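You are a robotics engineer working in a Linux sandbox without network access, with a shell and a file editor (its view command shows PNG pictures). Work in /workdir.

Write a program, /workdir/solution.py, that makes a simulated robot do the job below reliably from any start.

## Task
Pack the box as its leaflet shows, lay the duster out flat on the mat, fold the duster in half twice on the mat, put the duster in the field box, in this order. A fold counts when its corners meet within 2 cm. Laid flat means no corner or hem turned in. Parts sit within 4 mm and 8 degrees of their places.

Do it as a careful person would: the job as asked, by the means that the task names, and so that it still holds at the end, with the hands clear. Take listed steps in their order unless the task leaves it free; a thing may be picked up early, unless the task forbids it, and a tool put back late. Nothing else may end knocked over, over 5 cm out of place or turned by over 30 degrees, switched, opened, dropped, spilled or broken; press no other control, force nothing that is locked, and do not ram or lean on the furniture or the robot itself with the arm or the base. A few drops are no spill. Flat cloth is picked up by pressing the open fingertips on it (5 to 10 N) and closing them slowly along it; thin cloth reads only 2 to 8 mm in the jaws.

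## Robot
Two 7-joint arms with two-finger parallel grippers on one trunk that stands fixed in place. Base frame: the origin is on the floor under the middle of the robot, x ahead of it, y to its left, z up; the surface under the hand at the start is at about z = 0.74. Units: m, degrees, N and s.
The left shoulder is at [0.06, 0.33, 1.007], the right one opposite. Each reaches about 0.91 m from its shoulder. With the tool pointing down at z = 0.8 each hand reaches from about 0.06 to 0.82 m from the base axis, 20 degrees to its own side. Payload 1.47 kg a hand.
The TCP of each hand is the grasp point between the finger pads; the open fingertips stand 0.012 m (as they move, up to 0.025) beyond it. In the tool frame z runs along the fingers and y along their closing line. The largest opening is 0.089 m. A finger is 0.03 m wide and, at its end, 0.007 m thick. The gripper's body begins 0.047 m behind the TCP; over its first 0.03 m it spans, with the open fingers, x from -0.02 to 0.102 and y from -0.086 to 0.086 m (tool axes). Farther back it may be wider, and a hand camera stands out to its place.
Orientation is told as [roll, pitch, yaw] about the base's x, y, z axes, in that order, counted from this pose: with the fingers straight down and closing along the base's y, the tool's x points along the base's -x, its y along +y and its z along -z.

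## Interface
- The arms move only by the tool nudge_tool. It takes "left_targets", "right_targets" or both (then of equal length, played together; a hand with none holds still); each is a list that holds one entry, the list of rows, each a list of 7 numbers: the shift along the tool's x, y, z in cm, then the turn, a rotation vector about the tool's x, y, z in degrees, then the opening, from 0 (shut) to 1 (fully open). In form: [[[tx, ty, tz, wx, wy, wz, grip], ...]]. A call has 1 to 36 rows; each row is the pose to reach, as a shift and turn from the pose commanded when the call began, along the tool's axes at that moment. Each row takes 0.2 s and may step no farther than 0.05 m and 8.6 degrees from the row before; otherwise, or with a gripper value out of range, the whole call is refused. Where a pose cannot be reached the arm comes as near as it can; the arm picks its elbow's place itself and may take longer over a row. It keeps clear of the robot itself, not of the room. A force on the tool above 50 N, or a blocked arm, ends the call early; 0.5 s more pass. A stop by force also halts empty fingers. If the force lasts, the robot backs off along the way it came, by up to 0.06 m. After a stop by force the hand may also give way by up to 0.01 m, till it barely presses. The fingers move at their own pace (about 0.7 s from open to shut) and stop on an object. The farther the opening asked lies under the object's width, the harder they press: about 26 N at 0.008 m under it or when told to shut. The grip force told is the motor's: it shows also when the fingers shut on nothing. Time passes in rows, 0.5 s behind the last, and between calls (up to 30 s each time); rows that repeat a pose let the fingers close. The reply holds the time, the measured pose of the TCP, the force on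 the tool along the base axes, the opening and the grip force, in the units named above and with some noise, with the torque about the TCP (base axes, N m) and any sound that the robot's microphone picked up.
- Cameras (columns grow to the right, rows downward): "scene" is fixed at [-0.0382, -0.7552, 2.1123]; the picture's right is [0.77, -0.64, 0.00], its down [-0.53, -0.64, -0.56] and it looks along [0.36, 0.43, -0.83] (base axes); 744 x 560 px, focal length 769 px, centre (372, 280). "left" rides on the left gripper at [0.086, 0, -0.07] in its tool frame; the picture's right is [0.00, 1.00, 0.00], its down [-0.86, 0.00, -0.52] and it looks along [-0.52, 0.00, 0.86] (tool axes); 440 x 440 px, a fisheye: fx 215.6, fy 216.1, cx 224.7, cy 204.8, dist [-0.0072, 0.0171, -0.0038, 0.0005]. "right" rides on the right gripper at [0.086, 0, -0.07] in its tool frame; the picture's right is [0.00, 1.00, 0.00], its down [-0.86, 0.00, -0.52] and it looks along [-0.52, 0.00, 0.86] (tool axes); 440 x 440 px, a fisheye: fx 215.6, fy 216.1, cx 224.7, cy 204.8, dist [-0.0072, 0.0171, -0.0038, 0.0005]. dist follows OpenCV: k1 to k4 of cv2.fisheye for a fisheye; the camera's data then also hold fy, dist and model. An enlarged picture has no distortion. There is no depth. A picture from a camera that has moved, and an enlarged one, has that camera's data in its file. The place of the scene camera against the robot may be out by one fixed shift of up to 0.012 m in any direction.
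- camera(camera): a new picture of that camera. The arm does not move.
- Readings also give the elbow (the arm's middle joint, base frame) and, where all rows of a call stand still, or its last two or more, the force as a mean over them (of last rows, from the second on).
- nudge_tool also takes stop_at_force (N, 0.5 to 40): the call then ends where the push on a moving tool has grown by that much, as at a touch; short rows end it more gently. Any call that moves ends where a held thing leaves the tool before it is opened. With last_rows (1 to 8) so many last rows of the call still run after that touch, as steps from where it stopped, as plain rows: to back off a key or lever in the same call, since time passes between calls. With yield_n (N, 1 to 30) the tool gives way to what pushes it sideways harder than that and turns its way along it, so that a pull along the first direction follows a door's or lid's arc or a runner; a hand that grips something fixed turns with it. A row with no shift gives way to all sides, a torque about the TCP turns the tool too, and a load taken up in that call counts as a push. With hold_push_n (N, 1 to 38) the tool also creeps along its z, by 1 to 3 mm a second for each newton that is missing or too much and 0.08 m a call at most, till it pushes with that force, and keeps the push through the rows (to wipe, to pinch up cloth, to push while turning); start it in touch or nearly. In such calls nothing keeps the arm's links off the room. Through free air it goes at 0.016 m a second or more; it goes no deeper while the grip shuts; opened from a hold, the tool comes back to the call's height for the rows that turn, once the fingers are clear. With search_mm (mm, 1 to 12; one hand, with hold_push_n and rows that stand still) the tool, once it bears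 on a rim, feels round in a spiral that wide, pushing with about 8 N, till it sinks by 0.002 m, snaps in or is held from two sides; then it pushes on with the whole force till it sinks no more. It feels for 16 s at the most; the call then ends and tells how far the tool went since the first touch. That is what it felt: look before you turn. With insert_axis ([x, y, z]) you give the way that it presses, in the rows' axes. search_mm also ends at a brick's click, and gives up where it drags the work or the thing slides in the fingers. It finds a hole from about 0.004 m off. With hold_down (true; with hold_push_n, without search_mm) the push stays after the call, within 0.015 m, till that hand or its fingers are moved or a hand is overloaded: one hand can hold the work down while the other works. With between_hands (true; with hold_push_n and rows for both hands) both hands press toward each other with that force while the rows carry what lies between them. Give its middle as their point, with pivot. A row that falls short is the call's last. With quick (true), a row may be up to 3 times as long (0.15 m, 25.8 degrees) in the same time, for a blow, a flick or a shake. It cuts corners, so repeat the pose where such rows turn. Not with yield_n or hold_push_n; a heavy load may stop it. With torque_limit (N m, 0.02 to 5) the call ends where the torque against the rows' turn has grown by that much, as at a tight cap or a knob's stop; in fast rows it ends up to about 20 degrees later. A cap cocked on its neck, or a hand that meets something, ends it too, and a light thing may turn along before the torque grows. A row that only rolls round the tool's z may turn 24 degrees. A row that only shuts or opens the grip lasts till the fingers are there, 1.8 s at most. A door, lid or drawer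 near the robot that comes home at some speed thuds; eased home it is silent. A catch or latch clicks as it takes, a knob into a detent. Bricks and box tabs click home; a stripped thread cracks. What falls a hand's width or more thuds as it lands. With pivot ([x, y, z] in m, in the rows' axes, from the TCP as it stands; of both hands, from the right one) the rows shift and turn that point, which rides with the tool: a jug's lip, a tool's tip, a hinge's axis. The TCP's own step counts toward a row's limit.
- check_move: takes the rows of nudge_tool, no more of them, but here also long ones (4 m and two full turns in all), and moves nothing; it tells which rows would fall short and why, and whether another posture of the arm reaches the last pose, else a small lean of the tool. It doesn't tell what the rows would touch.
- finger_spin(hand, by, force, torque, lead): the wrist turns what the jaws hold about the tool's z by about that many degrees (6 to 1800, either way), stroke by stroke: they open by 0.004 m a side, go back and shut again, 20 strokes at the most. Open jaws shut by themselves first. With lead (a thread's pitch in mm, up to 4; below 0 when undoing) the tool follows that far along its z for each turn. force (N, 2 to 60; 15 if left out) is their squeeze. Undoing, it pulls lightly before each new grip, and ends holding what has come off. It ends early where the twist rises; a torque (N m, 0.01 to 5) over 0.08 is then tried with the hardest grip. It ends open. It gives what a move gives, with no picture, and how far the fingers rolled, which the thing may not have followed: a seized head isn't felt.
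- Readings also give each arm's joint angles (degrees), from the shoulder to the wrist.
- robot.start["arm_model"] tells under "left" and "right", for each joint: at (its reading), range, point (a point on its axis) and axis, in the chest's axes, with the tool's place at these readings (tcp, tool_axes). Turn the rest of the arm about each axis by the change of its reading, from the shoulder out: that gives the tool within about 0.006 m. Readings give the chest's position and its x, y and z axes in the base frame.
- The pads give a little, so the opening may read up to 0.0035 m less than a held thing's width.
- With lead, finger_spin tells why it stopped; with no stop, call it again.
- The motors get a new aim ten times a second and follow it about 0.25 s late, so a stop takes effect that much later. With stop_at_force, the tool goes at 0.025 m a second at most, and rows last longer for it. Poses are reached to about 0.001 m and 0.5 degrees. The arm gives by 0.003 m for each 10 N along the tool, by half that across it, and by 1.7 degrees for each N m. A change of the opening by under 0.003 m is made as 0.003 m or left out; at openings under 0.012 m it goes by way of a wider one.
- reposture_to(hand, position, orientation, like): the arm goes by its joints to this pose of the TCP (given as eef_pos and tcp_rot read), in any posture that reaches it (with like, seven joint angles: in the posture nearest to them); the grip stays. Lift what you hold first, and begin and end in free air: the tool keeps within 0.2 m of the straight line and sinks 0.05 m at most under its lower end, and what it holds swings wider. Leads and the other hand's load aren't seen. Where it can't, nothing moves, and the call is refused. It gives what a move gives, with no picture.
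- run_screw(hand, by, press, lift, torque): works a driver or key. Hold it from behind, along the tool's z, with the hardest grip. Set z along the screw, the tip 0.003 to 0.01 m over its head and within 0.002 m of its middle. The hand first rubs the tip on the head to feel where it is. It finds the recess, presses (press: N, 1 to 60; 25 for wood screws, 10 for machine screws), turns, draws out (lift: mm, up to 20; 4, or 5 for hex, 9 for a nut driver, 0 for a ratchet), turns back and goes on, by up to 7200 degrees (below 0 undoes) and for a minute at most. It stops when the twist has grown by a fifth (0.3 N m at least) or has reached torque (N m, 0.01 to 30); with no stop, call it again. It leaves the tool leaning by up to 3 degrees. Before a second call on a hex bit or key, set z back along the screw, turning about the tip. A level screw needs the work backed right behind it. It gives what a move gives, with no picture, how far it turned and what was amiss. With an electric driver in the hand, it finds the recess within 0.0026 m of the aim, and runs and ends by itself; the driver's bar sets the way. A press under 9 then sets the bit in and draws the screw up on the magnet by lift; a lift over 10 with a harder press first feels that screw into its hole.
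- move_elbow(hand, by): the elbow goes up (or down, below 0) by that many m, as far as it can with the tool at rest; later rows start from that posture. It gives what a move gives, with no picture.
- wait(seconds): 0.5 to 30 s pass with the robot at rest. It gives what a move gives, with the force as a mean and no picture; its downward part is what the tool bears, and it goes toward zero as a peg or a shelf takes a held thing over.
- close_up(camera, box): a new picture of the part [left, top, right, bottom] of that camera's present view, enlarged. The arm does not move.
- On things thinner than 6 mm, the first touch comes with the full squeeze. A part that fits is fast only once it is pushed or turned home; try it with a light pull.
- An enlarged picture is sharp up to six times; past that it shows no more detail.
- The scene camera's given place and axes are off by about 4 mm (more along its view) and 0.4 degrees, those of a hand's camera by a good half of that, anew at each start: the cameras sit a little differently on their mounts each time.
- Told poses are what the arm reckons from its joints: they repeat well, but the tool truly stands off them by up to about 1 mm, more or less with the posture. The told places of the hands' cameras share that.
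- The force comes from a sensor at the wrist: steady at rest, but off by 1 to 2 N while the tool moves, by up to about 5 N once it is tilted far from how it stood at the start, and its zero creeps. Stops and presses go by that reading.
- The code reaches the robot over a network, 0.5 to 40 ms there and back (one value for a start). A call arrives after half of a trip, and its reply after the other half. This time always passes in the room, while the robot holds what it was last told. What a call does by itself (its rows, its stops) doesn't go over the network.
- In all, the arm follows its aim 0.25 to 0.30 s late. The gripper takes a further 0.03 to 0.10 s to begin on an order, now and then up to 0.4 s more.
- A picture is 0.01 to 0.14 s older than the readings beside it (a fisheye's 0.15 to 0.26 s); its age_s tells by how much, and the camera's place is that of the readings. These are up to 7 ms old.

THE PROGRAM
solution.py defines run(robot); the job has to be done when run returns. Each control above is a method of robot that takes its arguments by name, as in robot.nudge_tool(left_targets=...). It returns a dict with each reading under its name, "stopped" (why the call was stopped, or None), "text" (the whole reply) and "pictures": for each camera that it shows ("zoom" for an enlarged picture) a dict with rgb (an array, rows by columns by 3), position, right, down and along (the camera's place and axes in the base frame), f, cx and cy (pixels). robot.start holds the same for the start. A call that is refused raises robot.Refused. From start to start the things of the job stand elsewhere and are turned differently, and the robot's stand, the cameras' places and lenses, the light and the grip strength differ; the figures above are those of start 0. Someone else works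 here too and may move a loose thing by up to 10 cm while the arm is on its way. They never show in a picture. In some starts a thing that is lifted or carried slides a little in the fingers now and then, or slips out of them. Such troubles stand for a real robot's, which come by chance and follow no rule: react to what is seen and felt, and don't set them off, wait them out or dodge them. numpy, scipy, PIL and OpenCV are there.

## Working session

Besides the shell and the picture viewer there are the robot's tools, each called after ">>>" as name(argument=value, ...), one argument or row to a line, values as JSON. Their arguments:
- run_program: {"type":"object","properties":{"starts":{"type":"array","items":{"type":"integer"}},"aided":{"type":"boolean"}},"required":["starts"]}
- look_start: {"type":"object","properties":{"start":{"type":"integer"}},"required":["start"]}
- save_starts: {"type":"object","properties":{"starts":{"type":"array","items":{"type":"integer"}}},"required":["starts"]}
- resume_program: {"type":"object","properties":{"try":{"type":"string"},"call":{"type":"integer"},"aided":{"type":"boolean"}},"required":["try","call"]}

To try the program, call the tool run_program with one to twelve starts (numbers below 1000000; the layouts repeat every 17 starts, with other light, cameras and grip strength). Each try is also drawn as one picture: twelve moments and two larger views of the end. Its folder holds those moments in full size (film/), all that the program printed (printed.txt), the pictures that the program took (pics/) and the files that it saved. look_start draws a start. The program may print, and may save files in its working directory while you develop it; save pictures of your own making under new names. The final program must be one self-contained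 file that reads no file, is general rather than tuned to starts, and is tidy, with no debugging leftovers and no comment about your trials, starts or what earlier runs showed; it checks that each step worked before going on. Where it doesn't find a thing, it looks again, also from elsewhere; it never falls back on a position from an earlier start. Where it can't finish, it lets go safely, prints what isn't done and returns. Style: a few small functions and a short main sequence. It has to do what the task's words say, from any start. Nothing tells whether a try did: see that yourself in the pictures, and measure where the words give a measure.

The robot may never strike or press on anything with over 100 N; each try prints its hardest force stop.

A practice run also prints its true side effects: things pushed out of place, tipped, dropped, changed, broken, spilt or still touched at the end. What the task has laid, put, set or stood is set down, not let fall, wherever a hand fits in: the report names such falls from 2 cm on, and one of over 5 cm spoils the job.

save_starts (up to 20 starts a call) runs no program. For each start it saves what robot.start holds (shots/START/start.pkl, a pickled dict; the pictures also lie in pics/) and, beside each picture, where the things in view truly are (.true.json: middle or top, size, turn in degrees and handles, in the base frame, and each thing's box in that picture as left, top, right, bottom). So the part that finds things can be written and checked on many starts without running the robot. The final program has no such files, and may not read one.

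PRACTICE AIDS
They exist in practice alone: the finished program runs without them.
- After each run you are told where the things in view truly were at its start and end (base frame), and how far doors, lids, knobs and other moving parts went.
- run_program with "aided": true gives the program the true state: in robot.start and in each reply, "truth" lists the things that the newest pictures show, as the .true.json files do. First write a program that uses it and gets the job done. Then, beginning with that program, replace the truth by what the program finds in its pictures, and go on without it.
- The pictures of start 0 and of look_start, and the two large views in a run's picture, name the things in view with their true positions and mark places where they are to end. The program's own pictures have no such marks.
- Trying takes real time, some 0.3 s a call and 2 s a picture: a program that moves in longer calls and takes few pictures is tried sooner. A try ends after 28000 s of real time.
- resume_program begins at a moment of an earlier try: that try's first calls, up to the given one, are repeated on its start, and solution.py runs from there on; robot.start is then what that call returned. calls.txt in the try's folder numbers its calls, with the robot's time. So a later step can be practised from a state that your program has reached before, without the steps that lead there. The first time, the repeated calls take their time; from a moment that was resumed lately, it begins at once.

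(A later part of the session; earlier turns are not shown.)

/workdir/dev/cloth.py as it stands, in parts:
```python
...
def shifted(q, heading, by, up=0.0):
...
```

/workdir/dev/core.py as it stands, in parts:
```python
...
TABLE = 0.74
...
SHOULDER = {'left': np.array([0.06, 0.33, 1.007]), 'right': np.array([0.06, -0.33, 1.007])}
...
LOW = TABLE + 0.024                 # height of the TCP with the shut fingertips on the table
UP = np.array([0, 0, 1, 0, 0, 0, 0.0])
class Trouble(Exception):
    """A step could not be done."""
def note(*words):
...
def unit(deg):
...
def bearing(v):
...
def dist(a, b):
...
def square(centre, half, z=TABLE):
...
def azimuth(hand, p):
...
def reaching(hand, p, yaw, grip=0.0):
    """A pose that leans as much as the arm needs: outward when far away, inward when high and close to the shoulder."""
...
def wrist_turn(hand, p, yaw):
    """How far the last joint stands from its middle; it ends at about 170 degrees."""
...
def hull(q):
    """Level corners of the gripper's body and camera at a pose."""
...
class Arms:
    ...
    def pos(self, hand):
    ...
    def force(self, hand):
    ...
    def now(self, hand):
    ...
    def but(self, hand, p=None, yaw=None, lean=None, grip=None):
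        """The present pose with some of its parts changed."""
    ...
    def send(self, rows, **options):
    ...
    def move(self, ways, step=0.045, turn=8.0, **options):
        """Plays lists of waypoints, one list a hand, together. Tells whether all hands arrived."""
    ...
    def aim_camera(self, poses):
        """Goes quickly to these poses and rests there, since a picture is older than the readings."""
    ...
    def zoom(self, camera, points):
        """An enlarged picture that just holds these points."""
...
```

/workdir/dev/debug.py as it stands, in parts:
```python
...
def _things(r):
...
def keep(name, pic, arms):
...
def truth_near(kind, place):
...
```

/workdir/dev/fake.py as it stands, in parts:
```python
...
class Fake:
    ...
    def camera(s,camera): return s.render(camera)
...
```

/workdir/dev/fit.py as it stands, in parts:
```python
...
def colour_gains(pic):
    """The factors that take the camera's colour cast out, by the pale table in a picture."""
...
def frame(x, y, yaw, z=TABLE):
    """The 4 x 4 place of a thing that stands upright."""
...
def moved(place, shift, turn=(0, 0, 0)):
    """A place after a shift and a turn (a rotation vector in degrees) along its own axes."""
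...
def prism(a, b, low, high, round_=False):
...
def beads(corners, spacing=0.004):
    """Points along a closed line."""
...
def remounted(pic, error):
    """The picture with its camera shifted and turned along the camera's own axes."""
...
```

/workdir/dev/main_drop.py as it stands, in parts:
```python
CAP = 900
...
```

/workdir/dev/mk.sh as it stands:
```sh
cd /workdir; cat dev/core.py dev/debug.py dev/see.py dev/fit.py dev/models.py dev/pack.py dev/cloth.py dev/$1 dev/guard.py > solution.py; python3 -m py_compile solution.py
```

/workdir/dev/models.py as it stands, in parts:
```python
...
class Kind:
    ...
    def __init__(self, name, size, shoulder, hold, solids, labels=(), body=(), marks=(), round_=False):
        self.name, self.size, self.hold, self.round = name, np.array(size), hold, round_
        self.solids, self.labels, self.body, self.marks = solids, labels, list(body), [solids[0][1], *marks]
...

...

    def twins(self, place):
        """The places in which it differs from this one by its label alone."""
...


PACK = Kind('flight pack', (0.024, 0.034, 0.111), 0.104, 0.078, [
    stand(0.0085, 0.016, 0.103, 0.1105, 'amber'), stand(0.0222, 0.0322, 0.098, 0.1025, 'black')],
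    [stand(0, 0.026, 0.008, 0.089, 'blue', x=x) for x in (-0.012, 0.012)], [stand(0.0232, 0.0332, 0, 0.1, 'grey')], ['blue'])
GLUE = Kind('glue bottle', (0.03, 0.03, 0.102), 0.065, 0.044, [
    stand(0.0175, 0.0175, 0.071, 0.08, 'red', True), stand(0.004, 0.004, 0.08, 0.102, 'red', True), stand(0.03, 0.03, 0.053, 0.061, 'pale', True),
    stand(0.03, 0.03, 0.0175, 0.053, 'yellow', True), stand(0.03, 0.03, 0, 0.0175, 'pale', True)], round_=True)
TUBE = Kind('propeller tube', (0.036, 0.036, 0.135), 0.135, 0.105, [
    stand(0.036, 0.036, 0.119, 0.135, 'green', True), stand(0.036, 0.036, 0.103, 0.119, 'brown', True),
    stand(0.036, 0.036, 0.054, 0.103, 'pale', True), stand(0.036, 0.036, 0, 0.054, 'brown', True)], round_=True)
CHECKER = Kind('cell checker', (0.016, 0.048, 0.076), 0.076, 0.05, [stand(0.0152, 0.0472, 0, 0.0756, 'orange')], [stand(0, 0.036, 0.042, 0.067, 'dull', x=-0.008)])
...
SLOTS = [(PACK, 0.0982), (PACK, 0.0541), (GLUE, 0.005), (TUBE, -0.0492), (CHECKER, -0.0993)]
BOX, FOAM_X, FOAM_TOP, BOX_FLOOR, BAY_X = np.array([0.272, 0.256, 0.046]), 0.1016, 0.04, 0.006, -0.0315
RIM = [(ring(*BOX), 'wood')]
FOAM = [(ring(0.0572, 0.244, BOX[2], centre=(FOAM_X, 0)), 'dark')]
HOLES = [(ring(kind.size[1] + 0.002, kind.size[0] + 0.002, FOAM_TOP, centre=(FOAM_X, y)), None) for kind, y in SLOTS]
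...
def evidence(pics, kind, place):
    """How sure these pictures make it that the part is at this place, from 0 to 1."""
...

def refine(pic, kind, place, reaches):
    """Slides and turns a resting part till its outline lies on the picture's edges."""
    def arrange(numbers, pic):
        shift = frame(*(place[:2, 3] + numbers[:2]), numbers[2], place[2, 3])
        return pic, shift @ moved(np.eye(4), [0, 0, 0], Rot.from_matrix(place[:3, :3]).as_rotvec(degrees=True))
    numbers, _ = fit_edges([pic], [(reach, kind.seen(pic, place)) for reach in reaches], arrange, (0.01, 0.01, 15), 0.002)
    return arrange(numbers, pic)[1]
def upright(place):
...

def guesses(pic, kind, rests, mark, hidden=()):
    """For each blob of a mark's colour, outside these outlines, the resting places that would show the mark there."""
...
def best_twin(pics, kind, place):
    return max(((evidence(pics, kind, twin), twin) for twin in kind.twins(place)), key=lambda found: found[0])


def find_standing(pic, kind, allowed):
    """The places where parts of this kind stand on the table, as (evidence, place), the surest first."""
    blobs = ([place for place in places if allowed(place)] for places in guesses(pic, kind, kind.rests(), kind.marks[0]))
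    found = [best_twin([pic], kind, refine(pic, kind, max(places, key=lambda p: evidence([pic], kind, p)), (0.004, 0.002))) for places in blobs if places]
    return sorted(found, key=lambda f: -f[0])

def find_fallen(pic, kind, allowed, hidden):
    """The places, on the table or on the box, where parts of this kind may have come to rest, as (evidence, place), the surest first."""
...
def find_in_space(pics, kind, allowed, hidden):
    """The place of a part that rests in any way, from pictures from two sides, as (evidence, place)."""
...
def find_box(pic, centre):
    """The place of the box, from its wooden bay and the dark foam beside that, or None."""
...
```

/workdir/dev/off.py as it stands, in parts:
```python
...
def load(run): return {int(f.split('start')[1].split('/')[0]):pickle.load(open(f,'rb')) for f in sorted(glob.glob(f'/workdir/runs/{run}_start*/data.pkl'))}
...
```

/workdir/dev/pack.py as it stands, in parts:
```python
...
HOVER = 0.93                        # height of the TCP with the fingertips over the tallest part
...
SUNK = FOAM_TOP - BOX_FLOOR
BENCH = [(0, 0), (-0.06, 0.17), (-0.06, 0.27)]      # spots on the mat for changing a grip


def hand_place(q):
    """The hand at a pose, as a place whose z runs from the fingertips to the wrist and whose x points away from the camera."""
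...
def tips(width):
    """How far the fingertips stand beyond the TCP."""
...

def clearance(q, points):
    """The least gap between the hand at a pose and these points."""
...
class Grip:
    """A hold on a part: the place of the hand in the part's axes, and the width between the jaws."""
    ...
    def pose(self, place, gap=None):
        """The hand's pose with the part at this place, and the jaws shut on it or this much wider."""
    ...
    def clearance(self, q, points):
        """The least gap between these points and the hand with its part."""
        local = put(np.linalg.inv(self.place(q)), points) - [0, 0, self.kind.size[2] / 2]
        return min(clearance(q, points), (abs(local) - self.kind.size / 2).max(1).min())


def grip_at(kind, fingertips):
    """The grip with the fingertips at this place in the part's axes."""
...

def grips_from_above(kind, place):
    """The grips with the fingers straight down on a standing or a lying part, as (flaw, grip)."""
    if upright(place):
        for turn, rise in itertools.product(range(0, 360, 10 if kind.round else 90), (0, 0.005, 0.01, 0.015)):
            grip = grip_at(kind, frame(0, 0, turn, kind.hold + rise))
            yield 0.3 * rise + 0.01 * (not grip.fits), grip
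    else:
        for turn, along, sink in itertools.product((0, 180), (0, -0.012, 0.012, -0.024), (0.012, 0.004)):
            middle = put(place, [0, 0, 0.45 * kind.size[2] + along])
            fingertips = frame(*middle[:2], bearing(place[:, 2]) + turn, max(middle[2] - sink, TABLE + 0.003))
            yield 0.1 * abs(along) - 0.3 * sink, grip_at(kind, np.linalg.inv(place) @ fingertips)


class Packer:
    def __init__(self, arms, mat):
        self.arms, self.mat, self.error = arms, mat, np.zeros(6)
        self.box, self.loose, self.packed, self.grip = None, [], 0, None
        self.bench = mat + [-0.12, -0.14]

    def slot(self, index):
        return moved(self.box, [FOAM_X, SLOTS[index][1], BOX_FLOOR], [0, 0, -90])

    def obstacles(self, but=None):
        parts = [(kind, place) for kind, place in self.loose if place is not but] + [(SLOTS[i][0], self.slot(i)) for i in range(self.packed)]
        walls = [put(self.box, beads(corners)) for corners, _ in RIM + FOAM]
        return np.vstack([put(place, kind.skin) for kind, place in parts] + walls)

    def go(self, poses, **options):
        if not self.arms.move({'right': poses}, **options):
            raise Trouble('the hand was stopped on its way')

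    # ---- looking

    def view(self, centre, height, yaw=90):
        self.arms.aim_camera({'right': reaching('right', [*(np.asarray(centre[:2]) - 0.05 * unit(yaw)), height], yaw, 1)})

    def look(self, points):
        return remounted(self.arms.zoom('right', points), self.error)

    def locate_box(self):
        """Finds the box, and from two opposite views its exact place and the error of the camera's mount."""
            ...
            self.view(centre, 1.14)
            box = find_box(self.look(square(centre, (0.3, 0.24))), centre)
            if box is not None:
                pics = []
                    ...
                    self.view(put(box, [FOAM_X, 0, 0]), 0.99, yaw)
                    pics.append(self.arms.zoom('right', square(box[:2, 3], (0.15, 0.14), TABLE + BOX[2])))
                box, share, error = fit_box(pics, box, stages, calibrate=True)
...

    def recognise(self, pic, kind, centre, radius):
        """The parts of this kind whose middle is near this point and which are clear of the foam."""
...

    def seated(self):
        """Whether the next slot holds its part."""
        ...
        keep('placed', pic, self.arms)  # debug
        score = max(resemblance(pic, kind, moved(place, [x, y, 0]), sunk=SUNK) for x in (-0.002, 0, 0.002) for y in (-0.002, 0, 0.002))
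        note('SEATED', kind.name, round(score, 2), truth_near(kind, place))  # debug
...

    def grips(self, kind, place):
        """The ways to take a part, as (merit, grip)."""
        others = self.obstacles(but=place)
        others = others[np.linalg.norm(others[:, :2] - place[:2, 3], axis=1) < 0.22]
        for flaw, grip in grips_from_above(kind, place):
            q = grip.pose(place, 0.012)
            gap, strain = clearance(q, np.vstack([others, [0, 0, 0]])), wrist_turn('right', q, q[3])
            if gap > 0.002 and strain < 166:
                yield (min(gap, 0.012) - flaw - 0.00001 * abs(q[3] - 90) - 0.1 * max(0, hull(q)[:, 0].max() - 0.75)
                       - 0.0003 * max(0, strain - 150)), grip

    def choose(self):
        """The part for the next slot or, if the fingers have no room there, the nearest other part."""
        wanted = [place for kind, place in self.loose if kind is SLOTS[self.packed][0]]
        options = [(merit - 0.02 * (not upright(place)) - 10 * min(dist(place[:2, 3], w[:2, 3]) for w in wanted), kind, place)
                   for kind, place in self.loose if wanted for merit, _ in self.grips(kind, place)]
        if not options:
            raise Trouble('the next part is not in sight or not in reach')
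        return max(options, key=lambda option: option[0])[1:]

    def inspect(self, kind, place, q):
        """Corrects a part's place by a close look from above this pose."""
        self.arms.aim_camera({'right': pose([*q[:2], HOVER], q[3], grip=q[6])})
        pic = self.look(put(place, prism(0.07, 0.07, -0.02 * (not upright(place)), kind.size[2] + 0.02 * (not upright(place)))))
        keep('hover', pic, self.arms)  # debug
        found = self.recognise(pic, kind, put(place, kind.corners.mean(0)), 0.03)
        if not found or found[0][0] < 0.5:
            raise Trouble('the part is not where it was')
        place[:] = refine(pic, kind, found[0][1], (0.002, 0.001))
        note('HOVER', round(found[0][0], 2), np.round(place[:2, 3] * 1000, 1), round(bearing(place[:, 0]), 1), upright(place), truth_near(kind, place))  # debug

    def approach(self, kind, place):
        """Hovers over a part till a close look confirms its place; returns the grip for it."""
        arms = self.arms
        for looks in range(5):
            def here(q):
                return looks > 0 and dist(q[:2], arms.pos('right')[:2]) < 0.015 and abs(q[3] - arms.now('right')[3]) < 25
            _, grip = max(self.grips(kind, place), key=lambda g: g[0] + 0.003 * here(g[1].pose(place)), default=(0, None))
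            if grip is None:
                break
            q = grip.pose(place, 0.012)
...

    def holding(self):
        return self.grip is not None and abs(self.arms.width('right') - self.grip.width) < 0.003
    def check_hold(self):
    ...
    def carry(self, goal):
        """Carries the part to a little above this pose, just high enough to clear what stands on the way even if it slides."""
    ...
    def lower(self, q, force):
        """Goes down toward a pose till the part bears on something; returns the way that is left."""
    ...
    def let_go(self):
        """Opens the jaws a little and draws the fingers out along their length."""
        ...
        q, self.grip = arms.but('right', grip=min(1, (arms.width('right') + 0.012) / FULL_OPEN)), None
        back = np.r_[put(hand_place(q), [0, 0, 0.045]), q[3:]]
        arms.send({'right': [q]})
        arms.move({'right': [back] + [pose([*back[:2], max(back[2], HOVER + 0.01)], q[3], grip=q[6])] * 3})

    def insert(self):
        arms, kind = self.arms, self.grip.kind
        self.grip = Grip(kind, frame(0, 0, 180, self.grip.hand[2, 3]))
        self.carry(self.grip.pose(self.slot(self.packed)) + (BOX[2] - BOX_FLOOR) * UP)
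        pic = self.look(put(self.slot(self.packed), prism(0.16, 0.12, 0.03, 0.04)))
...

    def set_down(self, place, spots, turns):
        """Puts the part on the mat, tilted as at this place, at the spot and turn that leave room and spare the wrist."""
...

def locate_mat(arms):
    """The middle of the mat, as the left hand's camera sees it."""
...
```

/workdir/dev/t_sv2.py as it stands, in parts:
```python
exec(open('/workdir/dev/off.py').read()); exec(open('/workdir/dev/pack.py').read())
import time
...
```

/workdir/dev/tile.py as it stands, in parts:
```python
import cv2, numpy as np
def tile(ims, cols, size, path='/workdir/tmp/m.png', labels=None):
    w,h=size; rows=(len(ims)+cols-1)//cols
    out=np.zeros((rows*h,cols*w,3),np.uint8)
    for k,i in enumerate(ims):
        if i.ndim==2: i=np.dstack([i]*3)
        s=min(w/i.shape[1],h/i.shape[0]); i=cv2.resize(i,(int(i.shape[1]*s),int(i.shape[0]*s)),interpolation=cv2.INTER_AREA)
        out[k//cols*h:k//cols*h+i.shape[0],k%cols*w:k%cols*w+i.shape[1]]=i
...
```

View /workdir/tmp/m.png

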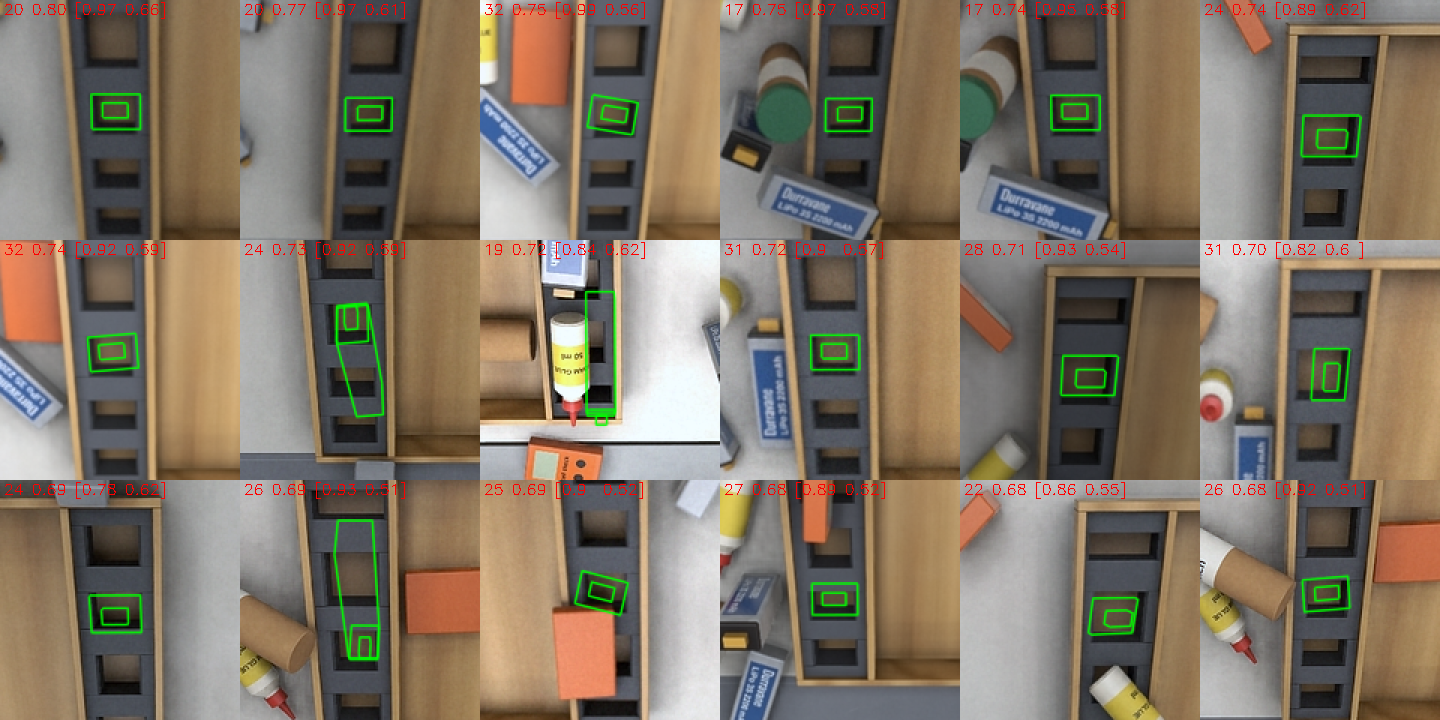

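```bash
cd /workdir && python3 - <<'EOF'
s=open('dev/models.py').read()
s=s.replace("""    return max(((evidence(pics, kind, twin), twin) for twin in kind.twins(place)), key=lambda found: found[0])""",
"""    return max(((evidence(pics, kind, twin), twin) for twin in kind.twins(place)), key=lambda f: f[0] + 0.01 * f[1][2, 2])""")
s=s.replace('''def guesses(''','''def turned_about(place, point, turn):
    """A place after a turn (a rotation vector in degrees, base axes) about one of its points."""
    return moved(moved(moved(place, point), [0, 0, 0], turn @ place[:3, :3]), -np.asarray(point))


def levelled(kind, place):
    """The nearest place in which the part rests flat on the table."""
    axis = place[:3, np.argmax(abs(place[2, :3]))]
    place = turned_about(place, kind.middle, Rot.align_vectors([[0, 0, axis[2]]], [axis])[0].as_rotvec(degrees=True))
    return frame(0, 0, 0, TABLE - put(place, kind.corners)[:, 2].min()) @ place


def guesses(''')
s=s.replace("""        shift = frame(*(place[:2, 3] + numbers[:2]), numbers[2], place[2, 3])
        return pic, shift @ moved(np.eye(4), [0, 0, 0], Rot.from_matrix(place[:3, :3]).as_rotvec(degrees=True))
""","""        return pic, moved(place, [*numbers[:2], 0], [0, 0, numbers[2]])
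""").replace("Slides and turns a resting part till","Slides and turns a standing part till")
s=s.replace('''def find_standing(pic, kind, allowed):''','''def find_standing(pic, kind, allowed):''')
s=s.replace("""    found = [best_twin([pic], kind, refine(pic, kind, max(places, key=lambda p: evidence([pic], kind, p)), (0.004, 0.002))) for places in blobs if places]
    return sorted(found, key=lambda f: -f[0])""","""    rough = [max(places, key=lambda place: evidence([pic], kind, place)) for places in blobs if places]
    return sorted((best_twin([pic], kind, refine(pic, kind, place)) for place in rough), key=lambda f: -f[0])""")
s=s.replace("def refine(pic, kind, place, reaches):","def refine(pic, kind, place):").replace("for reach in reaches], arrange","for reach in (0.004, 0.002, 0.001)], arrange")
open('dev/models.py','w').write(s)

s=open('dev/pack.py').read()
s=s.replace("""BENCH = [(0, 0), (-0.06, 0.17), (-0.06, 0.27)]      # spots on the mat for changing a grip
""","""SPOTS = [(-0.12, -0.14), (-0.18, 0.13), (-0.08, 0.05), (-0.08, 0.16), (-0.2, -0.02)]    # on the mat, for changing a grip or making room
""")
s=s.replace('''def clearance(q, points):''','''def backed(q, by):
    """A pose drawn back along the fingers."""
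    return np.r_[put(hand_place(q), [0, 0, by]), q[3:]]


def clearance(q, points):''')
s=s.replace("""        local = put(np.linalg.inv(self.place(q)), points) - [0, 0, self.kind.size[2] / 2]
        return min(clearance(q, points), (abs(local) - self.kind.size / 2).max(1).min())
""","""        return min(clearance(q, points), self.kind.clearance(self.place(q), points))
""")
a=s.index('def grips_from_above'); b=s.index('    def locate_box')
s=s[:a]+'''def grips_from_above(kind, place):
    """The grips on the upper end of a standing part or across a lying one, as (flaw, grip)."""
    if abs(place[2, 2]) > 0.7:
        end = np.eye(4) if upright(place) else moved(np.eye(4), 2 * kind.middle, [180, 0, 0])
        for turn, rise in itertools.product(range(0, 360, 10 if kind.round else 90), (0, 0.005, 0.01, 0.015)):
            grip = grip_at(kind, end @ frame(0, 0, turn, kind.hold + rise))
            yield 0.3 * rise + 0.01 * (not grip.fits), grip
    else:
        for turn, along, sink in itertools.product((0, 180), (0, -0.012, 0.012, -0.024, 0.024), (0.012, 0.004, -0.008)):
            middle = put(place, [0, 0, 0.45 * kind.shoulder + along])
            if put(place, kind.corners)[:, 2].max() - middle[2] + sink > 0.011 and (sink > 0 or not kind.round):
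                fingertips = frame(*middle[:2], bearing(place[:, 2]) + turn, max(middle[2] - sink, TABLE + 0.003))
                yield 0.1 * abs(along) - 0.3 * sink, grip_at(kind, np.linalg.inv(place) @ fingertips)


class Packer:
    def __init__(self, arms, mat):
        self.arms, self.mat, self.error, self.gains = arms, mat, np.zeros(6), np.ones(3)
        self.box, self.loose, self.packed, self.grip = None, [], 0, None
        self.suspect, self.failed = None, []
        # The backs of the signs on the next table.
        self.signs = np.array([[x, mat[1] - 0.69, z] for x in np.arange(0.2, 0.9, 0.01) for z in (0.76, 0.88, 1.005)])

    def slot(self, index):
        return moved(self.box, [FOAM_X, SLOTS[index][1], BOX_FLOOR], [0, 0, -90])

    def known(self):
        return self.loose + [(SLOTS[i][0], self.slot(i)) for i in range(self.packed)]

    def missing(self):
        kinds = [kind for kind, _ in SLOTS]
        return [kind for kind in dict.fromkeys(kinds) if kinds.count(kind) > sum(k is kind for k, _ in self.known())]

    def obstacles(self, but=None):
        walls = [put(self.box, beads(corners)) for corners, _ in RIM + FOAM + HOLES]
        return np.vstack([put(place, kind.skin) for kind, place in self.known() if place is not but] + walls + [self.signs])

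    def go(self, poses, **options):
        if not self.arms.move({'right': poses}, **options):
            raise Trouble('the hand was stopped on its way')

    # ---- looking

    def view(self, centre, height, yaw=90):
        self.arms.aim_camera({'right': reaching('right', [*(np.asarray(centre[:2]) - 0.05 * unit(yaw)), height], yaw, 1)})

    def look(self, points, error=None):
        pic = remounted(self.arms.zoom('right', points), self.error if error is None else error)
        return {**pic, 'rgb': np.uint8(np.clip(pic['rgb'] * self.gains, 0, 255))}

'''+s[b:]
s=s.replace("""            box = find_box(self.look(square(centre, (0.3, 0.24))), centre)
""","""            pic = self.look(square(centre, (0.3, 0.24)))
            box, self.gains = find_box(pic, centre), self.gains * colour_gains(pic)
""").replace("pics.append(self.arms.zoom('right', square(box[:2, 3], (0.15, 0.14), TABLE + BOX[2])))","pics.append(self.look(square(box[:2, 3], (0.15, 0.14), TABLE + BOX[2]), np.zeros(6)))")
a=s.index('    def recognise'); b=s.index('    def seated')
s=s[:a]+'''    def may_rest(self, kind, centre, radius, in_slots):
        """A test whether a place is near this point, within reach, and clear of the foam and of the known parts."""
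        to_foam, known = np.linalg.inv(moved(self.box, [FOAM_X, 0, 0])), [put(place, k.middle) for k, place in self.known()]

        def allowed(place):
            spine = put(place, np.outer(np.linspace(0, 2, 5), kind.middle))
            return (dist(spine[2, :2], centre[:2]) < radius and dist(spine[2, :2], SHOULDER['right'][:2]) < 0.69 and 0.2 < spine[2, 0] < 0.735
                    and (in_slots and upright(place) or (abs(put(to_foam, spine)) > [0.03, 0.125, FOAM_TOP - 0.01]).any(1).all())
                    and all(dist(spine[2], middle) > 0.022 for middle in known))
        return allowed

    def explained(self):
        """The solids whose colours in a picture need no other part to explain them."""
        return [put(place, kind.corners) for kind, place in self.known()] + [put(self.box, corners) for corners, _ in HOLES]

    def examine(self, kind, middle):
        """Looks at a spot from two sides, and lists the part if it is there."""
        over, pics = [middle[0], max(middle[1], self.mat[1] - 0.59), 0.975], []
        for yaw in (90, 270) if self.arms.now('right')[3] < 180 else (270, 90):
            self.arms.aim_camera({'right': reaching('right', over, yaw, 0.6)})
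            pics.append(self.look(square(middle, (0.095, 0.095), 0.785)))
            keep('examine', pics[-1], self.arms)  # debug
        score, place = find_in_space(pics, kind, self.may_rest(kind, middle, 0.06, True), self.explained())
        note('EXAMINE', kind.name, middle, round(score, 2), *(() if place is None else (put(place, kind.middle), 'tilt', round(np.degrees(np.arccos(place[2, 2]))), truth_near(kind, place))))  # debug
        if score > 0.62 and self.may_rest(kind, middle, 0.08, True)(place):
            flat = levelled(kind, place)
            self.loose.append((kind, flat if abs(put(flat, kind.corners) - put(place, kind.corners)).max() < 0.008 else place))

    def survey(self):
        """Lists the parts that are not packed yet. While some are missing, it looks farther round, and for fallen ones."""
        self.loose, examined = [], []
        near, aside = (put(self.box, [0.165, -0.01, 0])[:2], 90), (self.mat + [-0.14, -0.03], 90)
        others = [(self.box[:2, 3], 90), (put(self.box, [0.2, -0.03, 0])[:2], 270), (self.mat + [0.08, -0.17], 270), (near[0] + [0.05, -0.1], 90)]
        for index, (centre, yaw) in enumerate([near, aside, near] + others + [aside]):
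            self.view(centre, 1.14, yaw)
            pic = self.look(square(centre + [0.04, 0], (0.17, 0.22), 0.82))
            keep('survey', pic, self.arms)  # debug
            for kind in self.missing():
                found = find_standing(pic, kind, self.may_rest(kind, centre, 0.3, False))
                note('SURVEY', index, kind.name, [(round(s, 2), np.round(p[:2, 3] * 1000).tolist(), round(bearing(p[:, 0]))) for s, p in found if s > 0.4])  # debug
                for score, place in found:
                    if score > (0.72 if kind is CHECKER else 0.62) and kind is not self.suspect and kind in self.missing():
                        self.loose.append((kind, place))
            for kind in self.missing() if index > 1 else ():
                for score, place in find_fallen(pic, kind, self.may_rest(kind, centre, 0.3, True), self.explained())[:20]:
                    middle = put(place, kind.middle)
                    fresh = all(dist(middle[:2], m[:2]) > 0.05 for k, m in examined if k is kind) and self.may_rest(kind, centre, 0.3, True)(place)
                    if fresh and score > (0.7 if kind is PACK else 0.5) - 0.04 * (index - 2) and kind in self.missing():
                        examined.append((kind, middle))
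                        self.examine(kind, middle)
            if not self.missing():
                return

'''+s[b:]
s=s.replace("moved(place, [x, y, 0]), sunk=SUNK) for","moved(place, [x, y, 0]), SUNK)[0] for")
a=s.index('    def grips(self'); b=s.index('    def holding')
s=s[:a]+'''    def grips(self, kind, place):
        """The ways to take a part, as (merit, grip)."""
        others = self.obstacles(but=place)
        others = np.vstack([others[np.linalg.norm(others[:, :2] - place[:2, 3], axis=1) < 0.25], [0, 0, 0]])
        for flaw, grip in grips_from_above(kind, place):
            q = grip.pose(place, 0.012)
            gap, strain = clearance(q, others), wrist_turn('right', q, q[3])
            failures = sum(dist(q[:3], f[:3]) < 0.01 and abs(q[3] - f[3]) < 30 for f in self.failed)
            if gap > 0.002 and strain < 166 and failures < 2:
                yield (min(gap, 0.012) - flaw - 0.00001 * abs(q[3] - 90) - 0.1 * max(0, hull(q)[:, 0].max() - 0.75)
                       - 0.0003 * max(0, strain - 150) - 0.005 * failures), grip

    def choose(self):
        """The part for the next slot or, if the fingers have no room there, a part beside it."""
        wanted = [(kind, place) for kind, place in self.loose if kind is SLOTS[self.packed][0]]
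        if not wanted:
            raise Trouble('the next part is not in sight')
        apart = [min(dist(put(place, kind.middle)[:2], put(w, k.middle)[:2]) for k, w in wanted) for kind, place in self.loose]
        options = [(merit - 0.02 * (not upright(place)) - 10 * d, (kind, place))
                   for d, (kind, place) in zip(apart, self.loose) if d < 0.15 for merit, _ in self.grips(kind, place)]
        return max(options, key=lambda option: option[0], default=(0, wanted[0]))[1]

    def inspect(self, kind, place, q):
        """Corrects a standing part's place by a close look from above this pose."""
        height = max(HOVER, *(put(p, k.corners)[:, 2].max() + 0.045 for k, p in self.loose))
        if self.arms.pos('right')[2] < 1:
            self.go([self.arms.now('right') + 0.06 * UP, pose([*q[:2], 0.99], q[3], grip=q[6])], quick=True)
        self.arms.aim_camera({'right': pose([*q[:2], height], q[3], grip=q[6])})
        pic = self.look(put(place, prism(0.07, 0.07, 0, kind.size[2])))
        keep('hover', pic, self.arms)  # debug
        score, seen = next(iter(find_standing(pic, kind, lambda p: dist(p[:2, 3], place[:2, 3]) < 0.03)), (0, place))
        note('HOVER', round(score, 2), np.round(seen[:2, 3] * 1000, 1), round(bearing(seen[:, 0]), 1), upright(seen), truth_near(kind, seen))  # debug
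        if score < 0.6:
            raise Trouble('the part is not where it was')
        place[:] = seen

    def approach(self, kind, place):
        """The grip for a part, or None. Over one that was only seen from afar, it hovers till a close look confirms its place."""
        arms, afar = self.arms, kind is not self.suspect and place[2, 2] > 0.999 and place[2, 3] < TABLE + 0.001
        for looks in range(5):
            def here(q):
                return looks > 0 and dist(q[:2], arms.pos('right')[:2]) < 0.015 and abs(q[3] - arms.now('right')[3]) < 25
            _, grip = max(self.grips(kind, place), key=lambda g: g[0] + 0.003 * here(g[1].pose(place)), default=(0, None))
            note('GRIP', kind.name, *(() if grip is None else (grip.fits, grip.pose(place), 'gap', round(clearance(grip.pose(place, 0.012), self.obstacles(but=place)), 4))))  # debug
            if grip is None or not afar or here(grip.pose(place)):
                break
            self.inspect(kind, place, grip.pose(place, 0.012))
        return grip

    def descend(self, q, last, force):
        """Goes to a pose from above, and feels its way over the last stretch along the fingers."""
        near = backed(q, last)
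        self.go([near + max(0, self.arms.pos('right')[2] - near[2]) * UP, near], step=0.035)
        self.arms.move({'right': [q]}, stop_at_force=force)

    def take(self, grip, place):
        arms, q = self.arms, grip.pose(place, 0.012)
        self.failed.append(q)
        self.descend(q, put(np.linalg.inv(hand_place(q)) @ place, grip.kind.corners)[:, 2].max() + tips(grip.width) + 0.008, 6)
        note('TAKE', 1000 * (arms.pos('right') - q[:3]), arms.force('right'))  # debug
        if dist(arms.pos('right'), q[:3]) > 0.007:
            raise Trouble('the fingers meet something')
        arms.send({'right': [arms.but('right', grip=grip.pose(place)[6])] * 2})
        self.grip = Grip(grip.kind, np.linalg.inv(place) @ hand_place(arms.now('right')))
        self.loose = [(k, p) for k, p in self.loose if p is not place]
        self.check_hold()
        self.failed.pop()

    def pull_clear(self, kind, place):
        """Slides or rolls a lying part sideways, into the open, under the shut fingertips."""
        things, middle = self.obstacles(but=place), put(place, [0, 0, 0.5 * kind.shoulder])
        sides = bearing(place[:, 2]) + np.array([90, -90])
        side = max(sides, key=lambda b: kind.clearance(frame(*0.03 * unit(b), 0, 0.03) @ place, things) + clearance(
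            pose([*(middle[:2] + 0.04 * unit(b)), LOW], b), things))
        top = np.r_[middle[:2] + 0.004 * unit(side), put(place, kind.corners)[:, 2].max() + tips(0) - 0.006]
        poses = [pose(top, azimuth('right', top) + (yaw - azimuth('right', top)) % 360) for yaw in (side, side + 180)]
        q = max(poses, key=lambda q: min(0.003, clearance(q, things)) - 0.001 * max(0, wrist_turn('right', q, q[3]) - 150))
        stroke, gain = (0.018, 0.009) if kind.round else (0.035, 0.035)
        for done in np.arange(0, 0.03, gain):
            self.descend(shifted(q, side, done), 0.018, 2)
            self.arms.send({'right': [shifted(self.arms.now('right'), side, t * stroke) for t in (0, 0.2, 0.4, 0.6, 0.8, 1, 1)]}, hold_push_n=4)
            note('PULL', self.arms.pos('right'), self.arms.force('right'))  # debug
            self.go([self.arms.now('right') + 0.012 * UP])
        self.let_go()

'''+s[b:]
s=s.replace("""        back = np.r_[put(hand_place(q), [0, 0, 0.045]), q[3:]]
        arms.send({'right': [q]})
        arms.move({'right': [back] + [pose([*back[:2], max(back[2], HOVER + 0.01)], q[3], grip=q[6])] * 3})
""","""        back = backed(q, 0.045)
        high = back + max(0, HOVER + 0.01 - back[2]) * UP
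        arms.send({'right': [q]})
        arms.move({'right': [back, high] + [pose(high[:3], q[3], grip=q[6])] * 2})
""")
s=s.replace("""        self.grip = Grip(kind, frame(0, 0, 180, self.grip.hand[2, 3]))
""","""        self.grip = Grip(kind, frame(0, 0, 180, self.grip.hand[2, 3]))
""")
a=s.index('    def set_down'); b=s.index('def locate_mat')
s=s[:a]+'''    def set_down(self, place, spots, turns, room=0.02):
        """Puts the part on the mat, tilted as at this place, at the spot and turn that leave room and spare the wrist."""
        grip, things = self.grip, self.obstacles()

        def resting(spot, turn):
            turned = frame(0, 0, turn) @ place
            corners = put(turned, grip.kind.corners)
            return frame(*(self.mat + spot - corners.mean(0)[:2]), 0, TABLE - corners[:, 2].min()) @ turned

        def merit(place):
            q = grip.pose(place, 0.03)
            return min(room, grip.clearance(q, things)) - 0.001 * max(0, wrist_turn('right', q, q[3]) - 130)
        place = max((resting(spot, turn) for spot in spots for turn in turns), key=merit)
        self.carry(grip.pose(place))
        self.lower(grip.pose(place), 2.5)
        self.let_go()
        return place

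    def set_aside(self, spots):
        """Puts the part on the mat; if it is upright, turned so that it can be taken as its slot needs it."""
        place = levelled(self.grip.kind, self.grip.place(self.arms.now('right')))
        self.set_down(place, spots, np.arange(-90, 90, 30) - bearing(place[:, 0 if abs(place[2, 2]) > 0.7 else 2]))

    def stand_up(self):
        """Lays the lying part on the mat, takes it aslant there and tips it upright."""
        kind, heading = self.grip.kind, azimuth('right', self.mat + SPOTS[0]) + 90
        place = levelled(kind, self.grip.place(self.arms.now('right')))
        middle = put(self.set_down(place, SPOTS, [heading - bearing(place[:, 2])], 0.08), kind.middle)
        listed = len(self.loose)
        self.examine(kind, middle)
        if len(self.loose) == listed or abs(self.loose[-1][1][2, 2]) > 0.3:
            raise Trouble('the part does not lie where it was laid')
        place = self.loose[-1][1]
        tip = put(place, [0, 0, kind.hold - 0.012])
        aslant = moved(frame(*tip[:2], bearing(place[:, 2]), max(tip[2] - 0.003, TABLE + 0.014)), [0, 0, 0], [0, 50, 0])
        self.take(grip_at(kind, np.linalg.inv(place) @ aslant), place)
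        self.go([self.grip.pose(place) + 0.07 * UP])
        self.set_down(np.eye(4), SPOTS, [heading + 90 - bearing(self.grip.hand[:, 1])], 0.08)

    def handle(self, kind, place):
        """Brings a part one step nearer to its slot, or out of the way. Tells whether it went into its slot."""
        grip = self.approach(kind, place)
        if grip is None:
            if abs(place[2, 2]) > 0.7:
                raise Trouble('the fingers have no room')
            self.pull_clear(kind, place)
            return False
        self.take(grip, place)
        if kind is not SLOTS[self.packed][0]:
            self.set_aside(SPOTS[1:])
        elif place[2, 2] < -0.7:
            self.set_down(moved(np.eye(4), [0, 0, 0], [0, 130, 0]), SPOTS, azimuth('right', self.mat + SPOTS[0]) + np.array([90, -90]), 0.08)
        elif not upright(place):
            self.stand_up()
        elif not grip.fits:
            self.set_aside(SPOTS)
        else:
            self.insert()
            return True
        return False

    def recover(self):
        """After trouble, frees the hand and sees anew where the box is."""
        try:
            if self.holding():
                self.set_aside(SPOTS)
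        except Trouble:
            pass
        self.let_go()
        self.locate_box()

    def pack(self):
        self.locate_box()
        for attempt in range(30):
            kind = SLOTS[self.packed][0]
            try:
                self.survey()
                kind, place = self.choose()
                self.packed += self.handle(kind, place) and self.seated()
                self.suspect = None if upright(place) else kind
            except Trouble as trouble:
                note('TROUBLE', trouble, [(t['name'][:6], t['centre'], t['tilt']) for t in _things(self.arms.robot.camera(camera='right')) if t['name'] == kind.name])  # debug
                self.recover()
                self.packed += self.seated()
                self.suspect = kind
            if self.arms.state['time_s'] > CAP: return  # debug
            if self.packed == len(SLOTS):
                return
        raise Trouble('the box is not packed')


'''+s[b:]
open('dev/pack.py','w').write(s)
s=open('dev/models.py').read()
s=s.replace("self.name, self.size, self.hold, self.round = name, np.array(size), hold, round_","self.name, self.size, self.shoulder, self.hold, self.round = name, np.array(size), shoulder, hold, round_")
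s=s.replace('''    def twins(''','''    def clearance(self, place, points):
        """The least gap between the part at this place and these points."""
        return (abs(put(np.linalg.inv(place), points) - self.middle) - self.size / 2).max(1).min()

    def twins(''')
open('dev/models.py','w').write(s)
EOF
cat > dev/t_plan2.py <<'EOF'
exec(open('/workdir/dev/off.py').read()); exec(open('/workdir/dev/pack.py').read())
import json,time
K={k.name:k for k in (PACK,GLUE,TUBE,CHECKER)}
for S in [0,1,2,3,4,5,6,7,8,9,10,11,13,14,15,16]:
    T={}
    for f in glob.glob(f'/workdir/shots/{S}/pics/*.true.json'):
        for t in json.load(open(f))['things']:
            if 'centre' in t: T[(t['name'],tuple(np.round(t['centre'][:2],2)))]=t
    box=[frame(*t['centre'][:2],0) for t in T.values() if t['name']=='field box'][0]
    p=Packer(None,np.array([0.482,box[1,3]+0.445])); p.box=box
    p.loose=[(K[t['name']],frame(*t['centre'][:2],t['yaw'])) for t in T.values() if t['name'] in K]
    out=[]; t0=time.time()
    for i,(kind,_) in enumerate(SLOTS):
        k,pl=p.choose()
        m,g=max(p.grips(k,pl),key=lambda o:o[0]); q=g.pose(pl,0.012)
        out.append(f"{'' if k is kind else 'BLOCK'}{'' if g.fits else 'XX'}y{q[3]:.0f} g{1000*clearance(q,p.obstacles(but=pl)):.0f}")
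        p.loose=[(k,x) for k,x in p.loose if x is not pl]; p.packed+=1
    print(S,' | '.join(out),round(time.time()-t0,1))
EOF
python3 dev/t_plan2.py
```

```text
0 y65 g13 | XXy84 g22 | y34 g8 | y91 g61 | XXy93 g12 0.3
1 y60 g33 | y35 g14 | y22 g9 | y91 g38 | y300 g37 0.3
2 y111 g22 | y149 g14 | y96 g20 | y52 g83 | XXy124 g11 0.2
3 y61 g33 | y155 g6 | y91 g68 | y86 g44 | y108 g41 0.2
4 XXy180 g14 | y104 g26 | y120 g16 | y89 g74 | XXy131 g23 0.2
5 y93 g12 | y47 g14 | y66 g13 | y93 g67 | XXy133 g18 0.2
6 y65 g14 | y49 g29 | y90 g19 | y87 g71 | y52 g77 0.2
7 y163 g41 | y270 g33 | y54 g16 | y87 g41 | y261 g69 0.2
8 y49 g31 | y188 g11 | y73 g13 | y88 g66 | y267 g79 0.2
9 y239 g29 | XXy264 g33 | y85 g20 | y88 g25 | y270 g19 0.2
10 y36 g21 | y150 g44 | y92 g14 | y86 g49 | y181 g139 0.2
11 y65 g14 | y140 g14 | y87 g15 | y92 g66 | XXy138 g11 0.3
13 y58 g33 | y135 g22 | y241 g12 | y94 g60 | y135 g58 0.2
14 y98 g18 | y189 g8 | y263 g14 | y86 g38 | y82 g30 0.3
15 y163 g14 | y182 g14 | y218 g14 | y88 g66 | XXy288 g13 0.2
16 y103 g22 | y43 g10 | y87 g33 | y94 g48 | XXy186 g24 0.2
```

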